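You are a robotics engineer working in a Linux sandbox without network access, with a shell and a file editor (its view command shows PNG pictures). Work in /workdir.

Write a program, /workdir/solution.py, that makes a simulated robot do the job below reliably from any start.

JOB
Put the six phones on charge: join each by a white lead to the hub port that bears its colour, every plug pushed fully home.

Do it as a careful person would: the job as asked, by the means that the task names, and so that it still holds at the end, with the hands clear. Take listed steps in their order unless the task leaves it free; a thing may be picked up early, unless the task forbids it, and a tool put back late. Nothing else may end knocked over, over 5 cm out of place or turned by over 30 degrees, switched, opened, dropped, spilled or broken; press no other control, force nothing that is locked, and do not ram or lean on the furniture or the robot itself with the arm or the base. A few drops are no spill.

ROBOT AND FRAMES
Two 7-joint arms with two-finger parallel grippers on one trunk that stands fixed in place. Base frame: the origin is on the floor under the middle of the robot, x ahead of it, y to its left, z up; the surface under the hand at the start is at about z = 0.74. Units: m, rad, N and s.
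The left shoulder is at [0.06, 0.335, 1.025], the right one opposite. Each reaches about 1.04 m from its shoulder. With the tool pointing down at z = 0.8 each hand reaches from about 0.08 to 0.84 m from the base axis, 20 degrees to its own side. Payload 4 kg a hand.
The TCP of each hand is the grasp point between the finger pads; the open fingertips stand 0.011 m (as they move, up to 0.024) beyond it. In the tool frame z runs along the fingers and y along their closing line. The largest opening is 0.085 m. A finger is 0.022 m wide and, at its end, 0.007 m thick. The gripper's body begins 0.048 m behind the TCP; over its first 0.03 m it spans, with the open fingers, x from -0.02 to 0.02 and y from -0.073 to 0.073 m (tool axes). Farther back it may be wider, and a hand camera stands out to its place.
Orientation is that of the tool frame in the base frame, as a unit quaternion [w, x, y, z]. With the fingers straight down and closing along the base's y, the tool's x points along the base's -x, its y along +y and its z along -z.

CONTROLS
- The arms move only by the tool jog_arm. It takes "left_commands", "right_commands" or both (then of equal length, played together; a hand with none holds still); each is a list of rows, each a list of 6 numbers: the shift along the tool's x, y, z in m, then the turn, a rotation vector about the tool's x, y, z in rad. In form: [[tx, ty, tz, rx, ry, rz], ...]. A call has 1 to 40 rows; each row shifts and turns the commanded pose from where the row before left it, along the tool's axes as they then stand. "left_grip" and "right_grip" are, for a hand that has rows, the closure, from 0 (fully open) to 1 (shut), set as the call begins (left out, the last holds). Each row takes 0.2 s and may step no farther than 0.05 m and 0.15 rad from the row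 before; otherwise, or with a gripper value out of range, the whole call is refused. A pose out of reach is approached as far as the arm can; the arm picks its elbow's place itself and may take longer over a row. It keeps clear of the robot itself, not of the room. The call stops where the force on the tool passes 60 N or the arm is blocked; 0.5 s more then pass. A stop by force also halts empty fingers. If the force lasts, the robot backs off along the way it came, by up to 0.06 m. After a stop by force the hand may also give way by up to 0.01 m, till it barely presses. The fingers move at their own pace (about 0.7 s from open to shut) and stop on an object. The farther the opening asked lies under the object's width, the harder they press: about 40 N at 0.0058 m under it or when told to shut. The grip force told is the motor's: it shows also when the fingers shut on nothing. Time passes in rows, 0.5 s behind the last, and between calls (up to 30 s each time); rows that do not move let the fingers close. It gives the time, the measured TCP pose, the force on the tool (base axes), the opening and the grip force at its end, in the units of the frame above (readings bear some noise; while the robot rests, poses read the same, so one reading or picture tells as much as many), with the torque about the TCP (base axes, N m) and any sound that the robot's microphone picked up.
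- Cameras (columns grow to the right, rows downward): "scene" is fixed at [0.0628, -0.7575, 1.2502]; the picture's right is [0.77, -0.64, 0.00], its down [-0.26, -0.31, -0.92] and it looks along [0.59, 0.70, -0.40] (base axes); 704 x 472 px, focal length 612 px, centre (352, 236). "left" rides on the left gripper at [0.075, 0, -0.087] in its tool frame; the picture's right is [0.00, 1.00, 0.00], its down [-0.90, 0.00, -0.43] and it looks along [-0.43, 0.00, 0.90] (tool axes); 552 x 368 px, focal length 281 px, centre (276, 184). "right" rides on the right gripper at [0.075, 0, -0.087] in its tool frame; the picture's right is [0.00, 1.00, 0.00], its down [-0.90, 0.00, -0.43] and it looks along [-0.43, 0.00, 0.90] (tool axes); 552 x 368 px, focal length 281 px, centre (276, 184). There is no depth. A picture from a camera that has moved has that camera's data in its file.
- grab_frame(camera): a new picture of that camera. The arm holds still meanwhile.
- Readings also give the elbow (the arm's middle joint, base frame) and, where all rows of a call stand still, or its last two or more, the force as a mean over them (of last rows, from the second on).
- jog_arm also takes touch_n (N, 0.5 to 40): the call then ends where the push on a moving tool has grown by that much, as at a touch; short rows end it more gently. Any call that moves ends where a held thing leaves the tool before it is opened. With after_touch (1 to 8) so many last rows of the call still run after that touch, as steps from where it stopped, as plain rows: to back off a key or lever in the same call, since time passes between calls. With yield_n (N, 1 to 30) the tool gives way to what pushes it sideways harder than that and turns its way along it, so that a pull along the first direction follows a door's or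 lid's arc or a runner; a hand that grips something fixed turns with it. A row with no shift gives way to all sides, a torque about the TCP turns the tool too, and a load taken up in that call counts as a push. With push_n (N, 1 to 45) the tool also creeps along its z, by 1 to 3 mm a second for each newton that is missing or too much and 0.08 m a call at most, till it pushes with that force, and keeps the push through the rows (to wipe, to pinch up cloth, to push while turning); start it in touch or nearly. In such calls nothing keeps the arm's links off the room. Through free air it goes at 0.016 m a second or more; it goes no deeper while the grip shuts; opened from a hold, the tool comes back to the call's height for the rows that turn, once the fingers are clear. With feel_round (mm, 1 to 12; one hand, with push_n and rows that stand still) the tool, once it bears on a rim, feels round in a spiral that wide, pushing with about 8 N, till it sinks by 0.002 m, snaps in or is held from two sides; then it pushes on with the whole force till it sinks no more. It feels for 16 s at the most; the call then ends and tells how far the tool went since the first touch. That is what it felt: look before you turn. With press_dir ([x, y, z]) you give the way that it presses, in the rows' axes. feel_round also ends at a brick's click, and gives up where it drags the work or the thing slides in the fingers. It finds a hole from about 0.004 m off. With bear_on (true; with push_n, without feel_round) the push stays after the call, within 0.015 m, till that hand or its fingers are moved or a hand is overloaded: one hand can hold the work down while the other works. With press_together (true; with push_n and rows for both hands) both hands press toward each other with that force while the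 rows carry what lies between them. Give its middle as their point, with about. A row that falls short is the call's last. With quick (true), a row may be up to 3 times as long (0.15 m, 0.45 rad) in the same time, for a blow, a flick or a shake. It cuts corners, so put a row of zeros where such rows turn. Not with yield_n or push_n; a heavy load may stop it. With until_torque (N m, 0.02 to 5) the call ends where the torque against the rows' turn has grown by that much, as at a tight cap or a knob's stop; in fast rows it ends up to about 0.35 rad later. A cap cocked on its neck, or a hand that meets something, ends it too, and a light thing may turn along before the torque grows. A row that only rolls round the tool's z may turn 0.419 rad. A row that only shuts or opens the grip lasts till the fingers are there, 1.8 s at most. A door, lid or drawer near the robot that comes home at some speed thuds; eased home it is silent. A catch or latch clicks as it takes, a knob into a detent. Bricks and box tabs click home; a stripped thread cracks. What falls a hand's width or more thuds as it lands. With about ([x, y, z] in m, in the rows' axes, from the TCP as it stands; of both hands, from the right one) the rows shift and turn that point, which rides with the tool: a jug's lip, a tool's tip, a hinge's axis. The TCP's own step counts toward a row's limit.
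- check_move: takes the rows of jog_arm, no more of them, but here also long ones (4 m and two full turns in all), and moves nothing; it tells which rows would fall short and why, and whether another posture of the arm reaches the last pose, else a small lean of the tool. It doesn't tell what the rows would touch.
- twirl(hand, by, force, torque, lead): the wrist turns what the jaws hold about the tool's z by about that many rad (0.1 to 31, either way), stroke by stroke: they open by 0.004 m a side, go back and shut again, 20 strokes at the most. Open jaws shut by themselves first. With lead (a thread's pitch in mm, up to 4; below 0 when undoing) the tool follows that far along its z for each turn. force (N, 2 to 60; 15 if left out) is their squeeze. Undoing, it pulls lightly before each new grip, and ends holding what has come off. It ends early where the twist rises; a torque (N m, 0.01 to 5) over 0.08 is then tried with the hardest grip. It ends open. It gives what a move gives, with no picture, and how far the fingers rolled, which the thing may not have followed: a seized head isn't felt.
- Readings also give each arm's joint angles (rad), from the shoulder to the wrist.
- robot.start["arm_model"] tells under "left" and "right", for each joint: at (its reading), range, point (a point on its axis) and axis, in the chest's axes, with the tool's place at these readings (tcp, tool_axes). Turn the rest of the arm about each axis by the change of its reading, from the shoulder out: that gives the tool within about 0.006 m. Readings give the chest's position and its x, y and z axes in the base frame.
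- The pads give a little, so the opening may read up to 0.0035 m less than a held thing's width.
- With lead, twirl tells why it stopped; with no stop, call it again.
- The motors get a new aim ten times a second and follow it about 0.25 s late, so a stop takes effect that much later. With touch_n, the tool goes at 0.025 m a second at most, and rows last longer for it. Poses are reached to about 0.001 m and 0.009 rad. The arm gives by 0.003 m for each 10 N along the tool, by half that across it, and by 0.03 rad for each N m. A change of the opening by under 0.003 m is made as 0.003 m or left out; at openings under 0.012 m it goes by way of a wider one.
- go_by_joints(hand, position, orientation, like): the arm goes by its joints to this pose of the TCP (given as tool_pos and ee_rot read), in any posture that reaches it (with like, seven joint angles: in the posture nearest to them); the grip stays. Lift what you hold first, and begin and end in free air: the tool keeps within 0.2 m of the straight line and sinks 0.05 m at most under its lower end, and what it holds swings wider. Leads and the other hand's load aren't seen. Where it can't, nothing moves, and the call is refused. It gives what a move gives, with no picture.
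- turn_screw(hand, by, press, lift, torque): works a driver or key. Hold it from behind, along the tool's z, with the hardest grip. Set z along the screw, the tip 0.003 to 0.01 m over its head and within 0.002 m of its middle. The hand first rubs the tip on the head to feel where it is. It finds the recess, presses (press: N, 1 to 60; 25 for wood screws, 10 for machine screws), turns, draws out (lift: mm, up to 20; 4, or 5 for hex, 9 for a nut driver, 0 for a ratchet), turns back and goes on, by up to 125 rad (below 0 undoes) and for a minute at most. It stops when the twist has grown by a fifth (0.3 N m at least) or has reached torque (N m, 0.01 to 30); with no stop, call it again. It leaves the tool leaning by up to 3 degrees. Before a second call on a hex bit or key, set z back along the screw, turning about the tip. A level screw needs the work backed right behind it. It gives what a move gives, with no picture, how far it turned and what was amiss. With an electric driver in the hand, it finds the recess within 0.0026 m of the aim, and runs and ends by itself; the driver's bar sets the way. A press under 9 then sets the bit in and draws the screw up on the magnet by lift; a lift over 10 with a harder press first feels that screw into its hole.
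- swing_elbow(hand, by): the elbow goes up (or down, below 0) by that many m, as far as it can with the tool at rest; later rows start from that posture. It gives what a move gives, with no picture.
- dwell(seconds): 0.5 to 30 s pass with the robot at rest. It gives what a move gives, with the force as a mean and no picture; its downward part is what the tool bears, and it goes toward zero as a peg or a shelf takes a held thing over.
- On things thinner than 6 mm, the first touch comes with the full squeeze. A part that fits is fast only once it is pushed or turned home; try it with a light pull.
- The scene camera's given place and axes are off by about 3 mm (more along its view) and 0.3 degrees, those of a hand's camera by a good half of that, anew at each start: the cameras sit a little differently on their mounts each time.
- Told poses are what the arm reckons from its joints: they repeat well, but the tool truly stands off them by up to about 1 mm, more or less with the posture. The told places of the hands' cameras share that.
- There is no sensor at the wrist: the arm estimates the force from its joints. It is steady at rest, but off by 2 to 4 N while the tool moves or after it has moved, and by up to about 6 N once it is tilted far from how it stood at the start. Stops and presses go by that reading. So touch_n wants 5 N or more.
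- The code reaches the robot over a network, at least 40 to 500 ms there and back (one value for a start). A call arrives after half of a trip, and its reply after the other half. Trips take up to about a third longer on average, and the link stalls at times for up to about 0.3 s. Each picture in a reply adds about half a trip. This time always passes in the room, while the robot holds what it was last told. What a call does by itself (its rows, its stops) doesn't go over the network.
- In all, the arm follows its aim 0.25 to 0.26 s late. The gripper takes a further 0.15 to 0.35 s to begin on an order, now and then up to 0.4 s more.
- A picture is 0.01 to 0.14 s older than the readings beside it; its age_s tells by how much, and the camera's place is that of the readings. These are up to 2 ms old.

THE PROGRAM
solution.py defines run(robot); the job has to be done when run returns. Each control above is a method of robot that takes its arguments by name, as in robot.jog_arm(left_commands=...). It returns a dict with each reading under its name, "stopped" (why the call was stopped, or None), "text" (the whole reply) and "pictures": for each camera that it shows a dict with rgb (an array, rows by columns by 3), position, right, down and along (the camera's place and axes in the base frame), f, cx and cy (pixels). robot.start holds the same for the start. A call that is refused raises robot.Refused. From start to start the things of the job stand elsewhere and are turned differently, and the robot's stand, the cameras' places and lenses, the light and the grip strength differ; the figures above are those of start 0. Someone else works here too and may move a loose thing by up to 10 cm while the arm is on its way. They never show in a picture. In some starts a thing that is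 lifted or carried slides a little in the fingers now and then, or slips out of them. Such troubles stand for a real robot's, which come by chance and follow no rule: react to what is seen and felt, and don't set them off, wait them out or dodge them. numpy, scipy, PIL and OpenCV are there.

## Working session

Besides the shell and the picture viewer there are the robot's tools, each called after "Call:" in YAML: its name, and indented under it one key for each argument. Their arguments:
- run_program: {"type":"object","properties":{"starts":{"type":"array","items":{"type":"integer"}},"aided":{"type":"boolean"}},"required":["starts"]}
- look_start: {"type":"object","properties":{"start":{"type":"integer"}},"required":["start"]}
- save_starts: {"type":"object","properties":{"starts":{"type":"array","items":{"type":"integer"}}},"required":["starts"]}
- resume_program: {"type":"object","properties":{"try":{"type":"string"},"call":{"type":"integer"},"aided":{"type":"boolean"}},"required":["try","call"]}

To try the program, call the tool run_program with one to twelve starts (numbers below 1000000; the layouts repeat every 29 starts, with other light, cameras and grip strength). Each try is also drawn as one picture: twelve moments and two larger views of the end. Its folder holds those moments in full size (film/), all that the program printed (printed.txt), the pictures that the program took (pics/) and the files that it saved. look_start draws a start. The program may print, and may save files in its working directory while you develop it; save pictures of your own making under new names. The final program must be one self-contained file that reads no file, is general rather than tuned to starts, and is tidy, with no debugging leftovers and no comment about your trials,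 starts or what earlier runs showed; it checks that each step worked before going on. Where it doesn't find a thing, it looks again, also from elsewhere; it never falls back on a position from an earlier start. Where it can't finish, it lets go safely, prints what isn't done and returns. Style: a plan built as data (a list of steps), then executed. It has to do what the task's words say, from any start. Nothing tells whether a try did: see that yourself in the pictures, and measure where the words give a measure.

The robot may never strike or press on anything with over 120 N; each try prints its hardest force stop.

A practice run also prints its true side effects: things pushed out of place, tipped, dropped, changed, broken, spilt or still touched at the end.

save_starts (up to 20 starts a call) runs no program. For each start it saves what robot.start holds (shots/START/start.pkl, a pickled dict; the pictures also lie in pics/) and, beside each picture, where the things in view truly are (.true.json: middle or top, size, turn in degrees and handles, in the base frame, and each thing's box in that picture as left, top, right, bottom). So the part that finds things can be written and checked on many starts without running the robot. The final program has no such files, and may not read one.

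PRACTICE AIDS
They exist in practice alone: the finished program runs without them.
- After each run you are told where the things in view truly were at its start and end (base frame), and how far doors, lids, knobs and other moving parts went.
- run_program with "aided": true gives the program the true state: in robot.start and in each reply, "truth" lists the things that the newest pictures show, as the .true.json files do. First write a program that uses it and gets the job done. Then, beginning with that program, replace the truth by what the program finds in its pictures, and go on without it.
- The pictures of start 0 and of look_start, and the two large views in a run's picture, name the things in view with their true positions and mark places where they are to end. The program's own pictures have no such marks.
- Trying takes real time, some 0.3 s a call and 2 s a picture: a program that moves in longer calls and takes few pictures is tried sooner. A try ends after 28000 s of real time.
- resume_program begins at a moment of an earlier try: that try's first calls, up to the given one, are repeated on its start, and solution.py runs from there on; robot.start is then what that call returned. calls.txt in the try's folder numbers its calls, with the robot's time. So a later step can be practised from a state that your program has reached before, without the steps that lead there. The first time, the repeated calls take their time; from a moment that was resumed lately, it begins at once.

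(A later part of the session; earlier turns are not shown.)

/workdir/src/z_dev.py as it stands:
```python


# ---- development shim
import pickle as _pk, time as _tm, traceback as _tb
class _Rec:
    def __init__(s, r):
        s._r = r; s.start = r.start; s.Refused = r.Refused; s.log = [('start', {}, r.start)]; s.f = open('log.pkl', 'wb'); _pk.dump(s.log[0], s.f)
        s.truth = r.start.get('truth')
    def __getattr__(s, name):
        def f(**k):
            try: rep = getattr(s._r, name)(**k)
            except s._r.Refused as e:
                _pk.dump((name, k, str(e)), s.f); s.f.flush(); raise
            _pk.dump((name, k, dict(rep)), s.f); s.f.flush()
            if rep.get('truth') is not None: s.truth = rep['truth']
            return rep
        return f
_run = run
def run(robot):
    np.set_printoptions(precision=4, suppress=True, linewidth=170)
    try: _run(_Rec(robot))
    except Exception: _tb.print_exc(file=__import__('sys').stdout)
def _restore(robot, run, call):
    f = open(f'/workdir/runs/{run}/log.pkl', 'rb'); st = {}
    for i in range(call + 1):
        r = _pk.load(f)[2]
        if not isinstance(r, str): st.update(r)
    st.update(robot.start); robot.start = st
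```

```bash
cd /workdir && ls -la . src && cat build.py && cat src/a_base.py src/b_arm.py
```

```text
.:
total 188
drwxr-xr-x  8 agent agent  4096 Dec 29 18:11 .
drwxr-xr-x 22 root  root   4096 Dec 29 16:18 ..
-rw-r--r--  1 agent agent   381 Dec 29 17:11 build.py
-rw-r--r--  1 agent agent  2835 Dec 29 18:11 dev.py
-rw-r--r--  1 agent agent   583 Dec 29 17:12 exp1.py
-rw-r--r--  1 agent agent  1049 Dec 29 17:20 exp2.py
-rw-r--r--  1 agent agent   728 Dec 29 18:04 exp3.py
-rw-r--r--  1 agent agent  7724 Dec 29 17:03 exp_old.py
-rw-r--r--  1 agent agent   621 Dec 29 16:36 geo.py
-rw-r--r--  1 agent agent  2441 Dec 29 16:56 kin.py
-rw-r--r--  1 agent agent  3470 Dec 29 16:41 lib0.py
-rw-r--r--  1 agent agent  3265 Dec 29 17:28 mock.py
-rw-r--r--  1 agent agent   824 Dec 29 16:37 mont.py
drwxr-xr-x  2 agent agent  4096 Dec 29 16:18 pics
drwxr-xr-x 31 agent agent  4096 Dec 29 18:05 runs
drwxr-xr-x 42 agent agent  4096 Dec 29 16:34 shots
-rw-r--r--  1 agent agent 52339 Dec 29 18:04 solution.py
drwxr-xr-x  2 agent agent  4096 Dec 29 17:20 src
drwxr-xr-x  3 agent agent  4096 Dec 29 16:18 start0
-rw-r--r--  1 agent agent  1061 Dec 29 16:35 stats.py
-rw-r--r--  1 agent agent   381 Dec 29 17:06 t1.py
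-rw-r--r--  1 agent agent  1410 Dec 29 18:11 t10.py
-rw-r--r--  1 agent agent   637 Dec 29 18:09 t11.py
-rw-r--r--  1 agent agent   830 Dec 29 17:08 t2.py
-rw-r--r--  1 agent agent   522 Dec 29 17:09 t3.py
-rw-r--r--  1 agent agent  2391 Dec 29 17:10 t4.py
-rw-r--r--  1 agent agent   733 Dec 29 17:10 t5.py
-rw-r--r--  1 agent agent   379 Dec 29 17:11 t6.py
-rw-r--r--  1 agent agent   550 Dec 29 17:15 t7.py
-rw-r--r--  1 agent agent  1529 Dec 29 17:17 t8.py
-rw-r--r--  1 agent agent  1269 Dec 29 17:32 t9.py
-rw-r--r--  1 agent agent   223 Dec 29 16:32 up.py
drwxr-xr-x  2 agent agent  4096 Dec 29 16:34 v

src:
total 80
drwxr-xr-x 2 agent agent  4096 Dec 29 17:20 .
drwxr-xr-x 8 agent agent  4096 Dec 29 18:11 ..
-rw-r--r-- 1 agent agent  2606 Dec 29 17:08 a_base.py
-rw-r--r-- 1 agent agent 11614 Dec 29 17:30 b_arm.py
-rw-r--r-- 1 agent agent  6965 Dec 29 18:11 c_view.py
-rw-r--r-- 1 agent agent  6826 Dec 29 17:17 d_site.py
-rw-r--r-- 1 agent agent 11989 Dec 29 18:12 e_plugs.py
-rw-r--r-- 1 agent agent  5878 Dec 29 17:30 f_hand.py
-rw-r--r-- 1 agent agent 12469 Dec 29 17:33 g_job.py
-rw-r--r-- 1 agent agent  1104 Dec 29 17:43 z_dev.py
import sys,glob
# build.py [final | exp.py]
parts=[f for f in sorted(glob.glob('src/[a-y]_*.py'))]
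a=sys.argv[1] if len(sys.argv)>1 else ''
s=''.join(open(f).read() for f in parts)
if a.endswith('.py'): s+=open(a).read()
if a!='final': s+=open('src/z_dev.py').read()
open('solution.py','w').write(s.rstrip()+'\n')
compile(s,'solution.py','exec'); print(len(s.split('\n')),'lines')
"""Join six phones to the hub ports of their colours with six white leads.

For each phone a lead is lifted off the table by one plug, so that the other plug hangs straight
down. The second hand takes that plug, the first hand lets go and takes its own plug again as it
hangs. Both plugs then point down in the same known grip, and are pushed home one after the other.
"""
import itertools
from dataclasses import dataclass

import cv2
import numpy as np
from scipy.optimize import least_squares, linear_sum_assignment
from scipy.spatial.transform import Rotation

MM = 0.001
X, Y, Z = np.eye(3)


class Setback(Exception):
    """A step did not work out."""


class NoWay(Setback):
    """The arm has no safe way to a pose."""


# ---------------------------------------------------------------- geometry

def vec(*values):
    return np.array(values, float)


def unit(v):
    return v / np.linalg.norm(v, axis=-1, keepdims=True)


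def norm(v):
    return float(np.linalg.norm(v))


def turn(axis, degrees):
    return Rotation.from_rotvec(axis * np.radians(degrees)).as_matrix()


def wrap(angle, period=360.0):
    return (angle + period / 2) % period - period / 2


def bearing(v):
    return float(np.degrees(np.arctan2(v[1], v[0])))


def along(heading):
    return turn(Z, heading) @ X


def underhand(heading, lean):
    """Tool axes with the fingers leaning from straight down toward a heading, camera beneath."""
    return turn(Z, heading) @ turn(Y, -lean) @ np.diag([-1.0, 1.0, -1.0])


def overhand(heading, lean):
    """The same with the camera on top."""
    return underhand(heading, lean) @ turn(Z, 180)


@dataclass
class Pose:
    pos: np.ndarray
    rot: np.ndarray

    def point(self, local):
        return self.pos + np.asarray(local) @ self.rot.T

    def local(self, point):
        return (np.asarray(point) - self.pos) @ self.rot

    def __mul__(self, inner):
        return Pose(self.point(inner.pos), self.rot @ inner.rot)

    def inverse(self):
        return Pose(-self.pos @ self.rot, self.rot.T)

    def shifted(self, shift):
        return Pose(self.pos + shift, self.rot)

    def backed(self, distance):
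        return self.shifted(-distance * self.rot[:, 2])

    def turned(self, rot, about):
        return Pose(about + rot @ (self.pos - about), rot @ self.rot)

    def turn_to(self, other):
        return Rotation.from_matrix(self.rot.T @ other.rot).as_rotvec()

    def toward(self, other, share):
        part = Rotation.from_rotvec(share * self.turn_to(other)).as_matrix()
        return Pose(self.pos + share * (other.pos - self.pos), self.rot @ part)


# ---------------------------------------------------------------- arms

WRIST = 0.3095          # from the middle of the wrist to the TCP
FULL_OPENING = 0.085
CAMERA = vec(0.075, 0, -0.087)
FINGER_END = 0.024      # how far the nearly shut fingers stand beyond the TCP
PAD_HALF = 0.011


def zyz_angles(rot):
    """Both sets of z-y-z angles of a stack of rotations."""
    a = np.arctan2(rot[:, 1, 2], rot[:, 0, 2])
    b = np.arccos(np.clip(rot[:, 2, 2], -1, 1))
    c = np.arctan2(rot[:, 2, 1], -rot[:, 2, 0])
    return np.stack([a, b, c], 1), np.stack([a + np.pi, -b, c + np.pi], 1)


class Arm:
    """Kinematics and rough shape of one arm; all methods work on stacks of postures."""

    SWIVELS = np.radians(np.arange(-72, 73, 12))
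    # Balls that cover the wrist and the gripper: x, y, z in the tool frame, and radius.
    HAND = np.array([
        [0, 0, -0.265, 0.046], [0, 0, -0.215, 0.046], [0, 0, -0.17, 0.046], [0, 0, -0.125, 0.042],
        [0.055, 0.025, -0.165, 0.025], [0.055, -0.025, -0.165, 0.025], [0.08, 0, -0.1, 0.022],
        [-0.048, 0, -0.11, 0.02], [0, 0.025, -0.085, 0.036], [0, -0.025, -0.085, 0.036],
        [0, 0.046, -0.052, 0.021], [0, -0.046, -0.052, 0.021]])

    def __init__(self, model, chest):
        self.low, self.high = np.array(model["range"]).T
        self.points = np.array(model["point"]) + chest
        self.axes = unit(np.array(model["axis"]))
        self.tcp = np.array(model["tcp"]) + chest
        self.tool = Rotation.from_matrix(np.array(model["tool_axes"]).T).as_matrix()
        upright = self.chain(-np.array([model["at"]]))
        self.tcp, self.tool, self.points, self.axes = (part[0] for part in upright)
        self.shoulder = self.points[1]
        self.upper = self.points[3, 2] - self.points[1, 2]
        self.fore = self.points[5, 2] - self.points[3, 2]

    def chain(self, q):
        """TCP, tool axes, joint points and joint axes."""
        rot, shift = np.tile(np.eye(3), (len(q), 1, 1)), np.zeros((len(q), 3))
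        points, axes = [], []
        for point, axis, angle in zip(self.points, self.axes, q.T):
            points.append(rot @ point + shift)
            axes.append(rot @ axis)
            k = np.cross(np.eye(3), axis)
            angle = angle[:, None, None]
            rot = rot @ (np.eye(3) + np.sin(angle) * k + (1 - np.cos(angle)) * (k @ k))
            shift = points[-1] - rot @ point
        return rot @ self.tcp + shift, rot @ self.tool, np.stack(points, 1), np.stack(axes, 1)

    def _miss(self, q, pose):
        tcp, tool, points, axes = self.chain(q)
        twist = Rotation.from_matrix(pose.rot @ tool.transpose(0, 2, 1)).as_rotvec()
        jacobian = np.concatenate([np.cross(axes, tcp[:, None] - points), 0.3 * axes], 2)
        return np.hstack([pose.pos - tcp, 0.3 * twist]), jacobian.transpose(0, 2, 1)

    def postures(self, pose):
        """Postures that reach a pose, and how awkward each one is."""
        reach = pose.backed(WRIST).pos - self.shoulder
        span, out = norm(reach), unit(reach)
        if not 0.24 < span < self.upper + self.fore - 0.004:
            return np.zeros((0, 7)), np.zeros(0)
        mid = (self.upper ** 2 - self.fore ** 2 + span ** 2) / (2 * span)
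        up = unit(Z - out * out[2])
        circle = np.outer(np.cos(self.SWIVELS), up) + np.outer(np.sin(self.SWIVELS), np.cross(up, out))
        elbow = mid * out + np.sqrt(self.upper ** 2 - mid ** 2) * circle
        upper, fore = unit(elbow), unit(reach - elbow)
        hinge = unit(np.cross(upper, fore))
        at_shoulder = np.stack([np.cross(hinge, upper), hinge, upper], 2)
        at_elbow = np.stack([np.cross(hinge, fore), hinge, fore], 2)
        at_wrist = at_elbow.transpose(0, 2, 1) @ pose.rot @ self.tool.T
        bend = np.arccos((upper * fore).sum(1))[:, None]
        q = np.vstack([np.hstack([a, bend, b])
                       for a in zyz_angles(at_shoulder) for b in zyz_angles(at_wrist)])
        q = wrap(q * np.sign(self.axes.sum(1)), 2 * np.pi)
        for _ in range(5):
            miss, jac = self._miss(q, pose)
            pull = np.linalg.solve(jac @ jac.transpose(0, 2, 1) + 1e-4 * np.eye(6), miss[..., None])
            q = q + np.clip((jac.transpose(0, 2, 1) @ pull)[..., 0], -0.2, 0.2)
        miss, jac = self._miss(q, pose)
        room = np.minimum(q - self.low, self.high - q)
        agility = np.linalg.svd(jac, compute_uv=False)[:, -1]
        cost = (12 * (np.maximum(0, 0.45 - room) ** 2).sum(1) + 1.2 * np.tile(self.SWIVELS, 4) ** 2
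                + 20 * np.maximum(0, 0.08 - agility) + 0.05 * (q[:, [2, 4]] ** 2).sum(1) + 0.3 * (q[:, 5] < 0))
        good = (np.linalg.norm(miss, axis=1) < 0.5 * MM) & (room.min(1) > 0.04)
        return q[good], cost[good]

    def balls(self, q, opening):
        """Middles and radii of balls that cover the arm."""
        tcp, tool, points, _ = self.chain(q)
        side = opening / 2
        end = FINGER_END - 0.013 * (opening / FULL_OPENING) ** 3
        fingers = [[x, sign * (side + out), end + z, radius] for sign in (1, -1) for x, out, z, radius in (
            (0, 0.014, -0.048, 0.016), (0, 0.007, -0.025, 0.012),
            (0.006, 0.003, -0.005, 0.005), (-0.006, 0.003, -0.005, 0.005))]
        hand = np.vstack([self.HAND, fingers])
        links = [points[:, a] + share * (points[:, b] - points[:, a])
                 for a, b in ((1, 3), (3, 5)) for share in (0.25, 0.5, 0.75, 1)]
        middles = np.concatenate([np.stack(links, 1), tcp[:, None] + hand[:, :3] @ tool.transpose(0, 2, 1)], 1)
        return middles, np.concatenate([np.full(len(links), 0.052), hand[:, 3]])


@dataclass
class Block:
    """A box to keep clear of: its corners in a frame, and the gap wanted."""
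    frame: Pose
    low: tuple
    high: tuple
    gap: float

    def distance(self, points):
        local = self.frame.local(points)
        outside = np.maximum(self.low - local, local - self.high)
        return np.linalg.norm(np.maximum(outside, 0), axis=-1) + np.minimum(outside.max(-1), 0)


BASE = Pose(np.zeros(3), np.eye(3))
TRUNK = Block(BASE, (-0.09, -0.04, 0), (-0.02, 0.04, 1.8), 0.04)
ARM_GAP = 0.03


class Planner:
    """Finds chains of postures between which an arm can go by its joints without touching anything."""

    # Ways that are tried: the number of legs, how far the hand rises midway, and how far the fingers are raised.
    BENDS = ((1, 0, 0), (2, 0, 0), (3, 0, 0), (2, 0.08, 0), (3, 0, 25), (4, 0, 45), (4, 0.06, 0), (6, 0, 0),
             (6, 0, 25), (6, 0, 50), (6, -0.08, 30), (4, 0.16, 0))

    def __init__(self, arm, opening, blocks, other_balls):
        self.arm, self.opening, self.blocks, self.other = arm, opening, blocks, other_balls
        self.gaps = np.array([block.gap for block in blocks] + [ARM_GAP, ARM_GAP])

    def clearance(self, q):
        """For each posture: the gap to each block, to the other arm, and from the hand to its own shoulder."""
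        middles, radii = self.arm.balls(q, self.opening)
        gaps = [(block.distance(middles) - radii).min(1) for block in self.blocks]
        column = self.arm.shoulder - np.outer([0, 0.08, 0.16, 0.24], Z)
        for first, (others, sizes) in ((0, self.other), (7, (column, np.full(4, 0.055)))):
            apart = np.linalg.norm(middles[:, first:, None] - others, axis=-1)
            gaps.append((apart - radii[first:, None] - sizes).min((1, 2)))
        return np.stack(gaps, 1)

    def postures(self, pose):
        q, cost = self.arm.postures(pose)
        if not len(q):
            return q, cost
        gaps = self.clearance(q)
        cost = cost + 25 * np.maximum(0, self.gaps - gaps).sum(1)
        free = gaps.min(1) > -2 * MM
        return q[free], cost[free]

    def effort(self, *poses):
        """How awkward it is to reach all these poses; infinite where one is out of reach."""
        return sum(self.postures(pose)[1].min(initial=np.inf) for pose in poses)

    def _passes(self, q0, q1, stray, sway, tether):
        q = np.linspace(q0, q1, int(np.abs(q1 - q0).max() / 0.06) + 3)
        tcp, tool = self.arm.chain(q)[:2]
        line = tcp[-1] - tcp[0]
        share = np.clip((tcp - tcp[0]) @ line / (line @ line + 1e-9), 0, 1)
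        if np.linalg.norm(tcp - tcp[0] - np.outer(share, line), axis=1).max() > stray:
            return False
        if tcp[:, 2].min() < min(tcp[0, 2], tcp[-1, 2]) - 0.04:
            return False
        turned = [np.arccos(np.clip(((tool * end).sum((1, 2)) - 1) / 2, -1, 1)) for end in (tool[0], tool[-1])]
        if (turned[0] + turned[1] - turned[0][-1]).max() > sway:
            return False
        if tether is not None:
            stretch = np.linalg.norm(tcp - tether[0], axis=1)
            if stretch.max() > max(tether[1], stretch[0] + 0.01):
                return False
        gaps = self.clearance(q)
        return bool((gaps >= np.minimum(self.gaps, np.minimum(gaps[0], gaps[-1])) - 4 * MM).all())

    def _through(self, q0, layers, passes):
        """The cheapest chain of postures, one from each layer, whose legs all pass; None if none is found."""
        layers, edges, tested = [(q0[None], 0)] + layers, [], {}
        for (a, _), (b, cost) in zip(layers, layers[1:]):
            change = np.abs(a[:, None] - b)
            edges.append(0.6 * change.max(2) + 0.1 * change.sum(2) + cost * (1 if b is layers[-1][0] else 0.3))
        for _ in range(25 * len(edges)):
            picks, total = cheapest_chain(edges)
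            if np.isinf(total):
                break
            for k, edge in enumerate(zip(picks, picks[1:])):
                if (k, edge) not in tested:
                    tested[k, edge] = passes(layers[k][0][edge[0]], layers[k + 1][0][edge[1]])
                if not tested[k, edge]:
                    edges[k][edge] = np.inf
                    break
            else:
                return [q[pick] for (q, _), pick in zip(layers[1:], picks[1:])]
        return None

    def route(self, q0, start, goal, stray, sway, tether, then):
        """Poses and postures to go through, the goal last; from there the pose then is to be easy to reach."""
        ends, cost = self.postures(goal)
        later, more = self.arm.postures(then or goal)
        if then and len(later):
            cost = 0.5 * cost + (1.5 * np.abs(ends[:, None] - later).max(2, initial=0) + more).min(1)
        for slack, (legs, rise, lean) in itertools.product((1, 5) if len(ends) else (), self.BENDS):
            poses = []
            for share in np.arange(1, legs) / legs:
                pose, bulge = start.toward(goal, share), np.sin(np.pi * share)
                lifted = turn(unit(np.cross(pose.rot[:, 2], Z) + 1e-9), lean * bulge)
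                poses.append(Pose(pose.pos + rise * bulge * Z, lifted @ pose.rot))
            easy = cost < cost.min() + slack
            layers = [self.postures(pose) for pose in poses] + [(ends[easy], cost[easy])]
            if all(len(q) for q, _ in layers):
                chain = self._through(q0, layers, lambda a, b: self._passes(a, b, stray, sway, tether))
                if chain:
                    return list(zip(poses + [goal], chain))
        raise NoWay(f"no safe way to {np.round(goal.pos, 3)}")


def cheapest_chain(edges):
    """The cheapest way through layers that are joined by these tables of costs."""
    total, parents = np.zeros(1), []
    for table in edges:
        through = total[:, None] + table
        parents.append(through.argmin(0))
        total = through.min(0)
    picks = [int(total.argmin())]
    for parent in reversed(parents):
        picks.append(int(parent[picks[-1]]))
    return picks[::-1], float(total.min())
```

```bash
cd /workdir && cat src/c_view.py src/d_site.py
```

```text
# ---------------------------------------------------------------- pictures

class View:
    """A picture, with the camera that took it from the point eye."""

    def __init__(self, shot, eye):
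        self.rgb = shot["rgb"].astype(np.float32)
        self.grey = self.rgb @ np.float32([0.5, 0.35, 0.15])
        self.axes = np.array([shot["right"], shot["down"], shot["along"]])
        self.eye = eye
        self.lens = np.array([[shot["f"], 0, shot["cx"] - 0.5], [0, shot["f"], shot["cy"] - 0.5], [0, 0, 1]])

    def project(self, points):
        seen = (np.asarray(points) - self.eye) @ (self.lens @ self.axes).T
        return seen[..., :2] / seen[..., 2:]

    def sees(self, point, border=6):
        pixel, size = self.project(point), vec(*self.grey.shape[::-1])
        return (point - self.eye) @ self.axes[2] > 0 and (pixel > border).all() and (pixel < size - border).all()

    def sample(self, pixels):
        u, v = np.moveaxis(pixels.astype(np.float32), -1, 0)
        return cv2.remap(self.rgb, u, v, cv2.INTER_CUBIC, borderMode=cv2.BORDER_REPLICATE)

    def flatten(self, sheet, image=None):
        """The picture as if painted on a sheet; black where the sheet is out of view."""
        rays = np.column_stack([sheet.step * sheet.frame.rot[:, 1], sheet.step * sheet.frame.rot[:, 0],
                                sheet.point(0, 0) - self.eye])
        return cv2.warpPerspective(self.rgb if image is None else image, self.lens @ self.axes @ rays,
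                                   sheet.shape[::-1], flags=cv2.INTER_LINEAR | cv2.WARP_INVERSE_MAP)


class Sheet:
    """A grid round the origin of a frame: rows run along the frame's x, columns along its y."""

    def __init__(self, frame, half_x, half_y, step):
        self.frame, self.step = frame, step
        self.middle = np.round(vec(half_x, half_y) / step).astype(int)
        self.shape = tuple(int(n) for n in 2 * self.middle + 1)

    def point(self, row, column):
        return self.frame.point(np.append((vec(row, column) - self.middle) * self.step, 0))

    def mean(self, image, size, at=(0, 0)):
        """For each cell, the mean over a rectangle of this size that lies off the cell by at."""
        def comb(length):
            cells = length / self.step
            reach = int(np.ceil(cells / 2 - 0.5))
            weights = np.clip(cells / 2 + 0.5 - np.abs(np.arange(-reach, reach + 1)), 0, 1)
            return (weights / weights.sum()).astype(np.float32)
        means = cv2.sepFilter2D(image, -1, comb(size[1]), comb(size[0]))
        if at == (0, 0):
            return means
        shift = np.float32([[1, 0, -at[1] / self.step], [0, 1, -at[0] / self.step]])
        return cv2.warpAffine(means, shift, self.shape[::-1])

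    def only_middle(self, score, reach):
        """The score with all that lies farther than reach from the origin made worthless."""
        steps = int(reach / self.step)
        window = tuple(slice(middle - steps, middle + steps + 1) for middle in self.middle)
        kept = np.full(self.shape, score.min())
        kept[window] = score[window]
        return kept

    def peak(self, score):
        """The place and the height of the highest score."""
        row, column = np.unravel_index(score.argmax(), score.shape)
        shifts = []
        for line, k in ((score[:, column], row), (score[row], column)):
            a, b, c = line[k - 1:k + 2] if 0 < k < len(line) - 1 else (0, 1, 0)
            shifts.append(0.5 * (c - a) / max(2 * b - a - c, 1e-9))
        return self.point(row + shifts[0], column + shifts[1]), float(score[row, column])


def meeting_point(views, points):
    """Where the lines from the cameras through these points meet, and by how much they miss."""
    across = [np.eye(3) - np.outer(d, d) for d in (unit(p - view.eye) for view, p in zip(views, points))]
    spot = np.linalg.solve(sum(across), sum(m @ view.eye for m, view in zip(across, views)))
    return spot, max(norm(m @ (spot - view.eye)) for m, view in zip(across, views))


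def saturation(rgb):
    return (rgb.max(-1) - rgb.min(-1)) / (rgb.max(-1) + 25)


def seek_edges(view, starts, ends, brighter, reach, trust=1.0):
    """Look across short stretches for an edge that, with this much trust, is brighter on the side of these points.

    Gives the pixel where each edge was found, its normal, and how steep it is."""
    a, b = view.project(starts), view.project(ends)
    middle = (a + b) / 2
    normal = unit(b - a) @ np.array([[0.0, 1], [-1, 0]])
    normal *= np.sign(((view.project(brighter) - middle) * normal).sum(1))[:, None]
    steps = np.arange(-reach - 0.75, reach + 0.76, 0.25)
    profile = np.mean([view.sample((middle + share * (b - a))[:, None] + steps[:, None] * normal[:, None])
                       for share in (-0.4, -0.2, 0, 0.2, 0.4)], 0)
    change = profile[:, 6:] - profile[:, :-6]
    slope = np.sqrt((change ** 2).mean(2)) * np.where(change.sum(2) > 0, 1, 1 - np.reshape(trust, (-1, 1)))
    before, top, after = slope[:, :-2], slope[:, 1:-1], slope[:, 2:]
    crests = top * ((top >= before) & (top >= after))
    best = (np.sqrt(crests) * np.exp(-0.5 * (steps[4:-4] / reach) ** 2)).argmax(1)
    before, top, after, crest = (part[np.arange(len(best)), best] for part in (before, top, after, crests))
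    nudge = np.clip(0.5 * (after - before) / np.maximum(2 * top - before - after, 1e-6), -1, 1)
    return middle + (steps[best + 4] + 0.25 * nudge)[:, None] * normal, normal, crest


def stretches(start, end, count):
    """A line cut into equal stretches: their starts and their ends."""
    cuts = np.linspace(start, end, count + 1)
    return cuts[:-1], cuts[1:]


def find_mount(shot, tool):
    """The camera's place in the tool frame, from the grey strips on the sides of the open fingers."""
    inner, outer, rear = 44.35 * MM, 49.52 * MM, -26.06 * MM
    pieces, brighter = [], []
    for side in (1, -1):
        for start, end, count in (((inner, rear + 0.002), (inner, rear + 0.03), 8),
                                  ((outer, rear + 0.002), (outer, rear + 0.02), 5),
                                  ((inner + 0.0008, rear), (outer - 0.0008, rear), 3)):
            pieces.append(stretches(*(vec(PAD_HALF, side * y, z) for y, z in (start, end)), count))
            brighter += [vec(PAD_HALF, side * (inner + outer) / 2, rear + 0.015)] * count
    starts, ends = (tool.point(np.vstack(part)) for part in zip(*pieces))
    view = View(shot, tool.point(CAMERA))

    def misses(shift):
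        view.eye = tool.point(CAMERA + shift * MM)
        return ((view.project((starts + ends) / 2) - pixels) * normals).sum(1)

    shift = np.zeros(3)
    for reach in (12, 5, 2):
        view.eye = tool.point(CAMERA + shift * MM)
        pixels, normals, _ = seek_edges(view, starts, ends, tool.point(brighter), reach)
        shift = least_squares(misses, shift, loss="cauchy", f_scale=reach / 4).x
    return CAMERA + shift * MM if np.median(np.abs(misses(shift))) < 0.4 else None


# ---------------------------------------------------------------- the hub and the phones

TABLE_ABOUT = 0.74
HUB_HEIGHT = 0.041
PORT_ROW = (np.arange(6) - 2.5) * 0.042
LABEL_SIZE, LABEL_OFF = (0.010, 0.034), -0.026
HUES = {"red": 0, "orange": 25, "yellow": 50, "green": 130, "blue": 222, "purple": 272}


@dataclass(frozen=True)
class Kind:
    """A kind of plug. Sizes are thickness, width and length: x, y and z of the plug's own frame,
    whose origin is the middle of the body's front face and whose z points to the tip."""
    name: str
    body: tuple
    tip: tuple
    hole: tuple


LARGE = Kind("large", (0.008, 0.016, 0.021), (0.0045, 0.012, 0.009), (0.0062, 0.014))
SMALL = Kind("small", (0.0065, 0.012, 0.019), (0.0026, 0.0084, 0.007), (0.0046, 0.0106))


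def find_hub(view):
    """The frame of the hub's top, from its row of coloured labels on white; None if it is not in view."""
    colour = saturation(view.rgb)
    white = np.clip(view.rgb.min(2) / (0.8 * np.percentile(view.grey, 99)), 0, 1)
    best = (0.33, None)
    for heading in sorted(range(-30, 31, 3), key=abs):
        sheet = Sheet(Pose(vec(0.5, 0, TABLE_ABOUT + HUB_HEIGHT), turn(Z, heading)), 0.4, 0.55, 2 * MM)
        flat_colour, flat_white = view.flatten(sheet, colour), view.flatten(sheet, white)
        label = sheet.mean(flat_colour, LABEL_SIZE, (LABEL_OFF, 0))
        beside = sheet.mean(flat_colour, LABEL_SIZE, (LABEL_OFF / 2, 0))
        top = np.minimum(*(sheet.mean(flat_white, (0.008, 0.04), (x, 0)) for x in (-0.011, 0.011)))
        port = np.sqrt(np.maximum(label - beside, 0)) * top
        row = sum(sheet.mean(port, (sheet.step, sheet.step), (0, y)) for y in PORT_ROW) / len(PORT_ROW)
        place, score = sheet.peak(row)
        if score > best[0]:
            best = (score, Pose(place, sheet.frame.rot))
    return best[1]


def spot_hole(view, near, kind, reach):
    """The middle of a socket for this kind of plug, in the plane of the frame near; None if it doesn't show."""
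    if not view.sees(near.pos, 12):
        return None
    depth, width = kind.hole
    sheet = Sheet(near, reach + 0.007, reach + 0.016, 0.25 * MM)
    flat = view.flatten(sheet)
    left, right = (sheet.mean(flat, (depth, 0.004), (0, side * (width / 2 + 0.0035))) for side in (1, -1))
    rows, columns = sheet.middle
    lane = flat[rows - 12:rows + 13] if reach < 0.004 else flat
    ground = np.median(lane.reshape(-1, 3), 0) if kind is LARGE else (left + right) / 2
    inner = sheet.mean(flat, kind.hole)
    outer = sheet.mean(flat, (depth + 0.003, width + 0.003))
    share = depth * width / ((depth + 0.003) * (width + 0.003))
    ring = (outer - share * inner) / (1 - share)
    score = (np.linalg.norm(inner - ring, axis=2) - np.linalg.norm(left - right, axis=2) / 2
             - np.linalg.norm(ring - ground, axis=2) / 4)
    place, contrast = sheet.peak(sheet.only_middle(score, reach))
    inside = np.abs(near.local(place)).max() < reach - 2 * sheet.step
    return place if inside and contrast > 0.12 * np.percentile(flat.max(2), 70) else None


def locate_hole(views, near, kind, reach):
    """The middle of a socket from two views or more; None if they don't agree on one."""
    seen = [(view, spot_hole(view, near, kind, reach)) for view in views]
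    seen = [(view, place) for view, place in seen if place is not None]
    if len(seen) < 2:
        return None
    place, miss = meeting_point(*zip(*seen))
    return place if miss < 1.2 * MM else None


def measure_hub(views, rough):
    """The frame of the hub's top, from its ports; None if too few of them show."""
    found = [(y, locate_hole(views, rough.shifted(y * rough.rot[:, 1]), LARGE, 0.012)) for y in PORT_ROW]
    found = [(y, place) for y, place in found if place is not None]
    if len(found) < 4:
        return None
    slope, middle = np.polyfit([y for y, _ in found], np.array([place for _, place in found]), 1)
    if max(norm(middle + y * slope - place) for y, place in found) > 3 * MM:
        return None
    return Pose(middle, turn(Z, bearing(slope) - 90))


def find_sockets(views, hub):
    """The middles of the sockets in the phones' tops: colourless spots in a coloured edge."""
    colours = [saturation(view.rgb) for view in views]
    sheets, scores = [], []
    for height in np.arange(0.08, 0.18, 0.004):
        sheet = Sheet(hub.shifted(hub.rot @ vec(0.12, 0, height)), 0.13, 0.24, MM)
        answers = []
        for view, colour in zip(views, colours):
            flat = view.flatten(sheet, colour)
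            around = [sheet.mean(flat, (0.005, 0.01), (0, y)) for y in (-0.013, 0.013)]
            around += [sheet.mean(flat, (0.0015, 0.012), (x, 0)) + 0.1 for x in (-0.0042, 0.0042)]
            answers.append(np.min(around, 0) - sheet.mean(flat, (0.004, 0.01)))
        sheets.append(sheet)
        scores.append(np.sort(answers, 0)[-2])
    scores, sockets = np.array(scores), []
    while scores.max() > 0.1 and len(sockets) < len(PORT_ROW):
        level, row, column = np.unravel_index(scores.argmax(), scores.shape)
        scores[:, max(row - 25, 0):row + 25, max(column - 35, 0):column + 35] = 0
        place = locate_hole(views, Pose(sheets[level].point(row, column), hub.rot), SMALL, 0.004)
        if place is not None:
            sockets.append(place)
    return sockets


def hue_at(views, frame, half_x, half_y, white):
    """The hue, in degrees, of the most colourful part of a patch."""
    sheet = Sheet(frame, half_x, half_y, 0.5 * MM)
    pixels = np.vstack([view.flatten(sheet).reshape(-1, 3) for view in views]) / white
    chroma = pixels.max(1) - pixels.min(1)
    colour = np.median(pixels[chroma >= np.percentile(chroma, 60)], 0)
    return float(cv2.cvtColor(np.float32([[colour]]), cv2.COLOR_RGB2HSV)[0, 0, 0])


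def name_colours(hues):
    """One colour name for each hue, no name twice; None if the hues don't fit the names."""
    misfit = np.abs(wrap(np.array(hues)[:, None] - np.array(list(HUES.values()))))
    rows, columns = linear_sum_assignment(misfit ** 2)
    return [list(HUES)[k] for k in columns] if misfit[rows, columns].max() < 30 else None


def read_colours(views, hub, sockets):
    """The hub's ports and the phones' sockets, each by its colour's name; None if a colour is unclear."""
    strip = Sheet(hub.shifted(0.012 * hub.rot[:, 0]), 0.004, 0.12, MM)
    white = np.median(np.vstack([view.flatten(strip).reshape(-1, 3) for view in views]), 0)
    ports = [hub.point([0, y, 0]) for y in PORT_ROW]
    labels = name_colours([hue_at(views, Pose(port + LABEL_OFF * hub.rot[:, 0], hub.rot), 0.004, 0.015, white)
                           for port in ports])
    cases = name_colours([hue_at(views, Pose(socket, hub.rot), 0.003, 0.02, white) for socket in sockets])
    return (dict(zip(labels, ports)), dict(zip(cases, sockets))) if labels and cases else None
```

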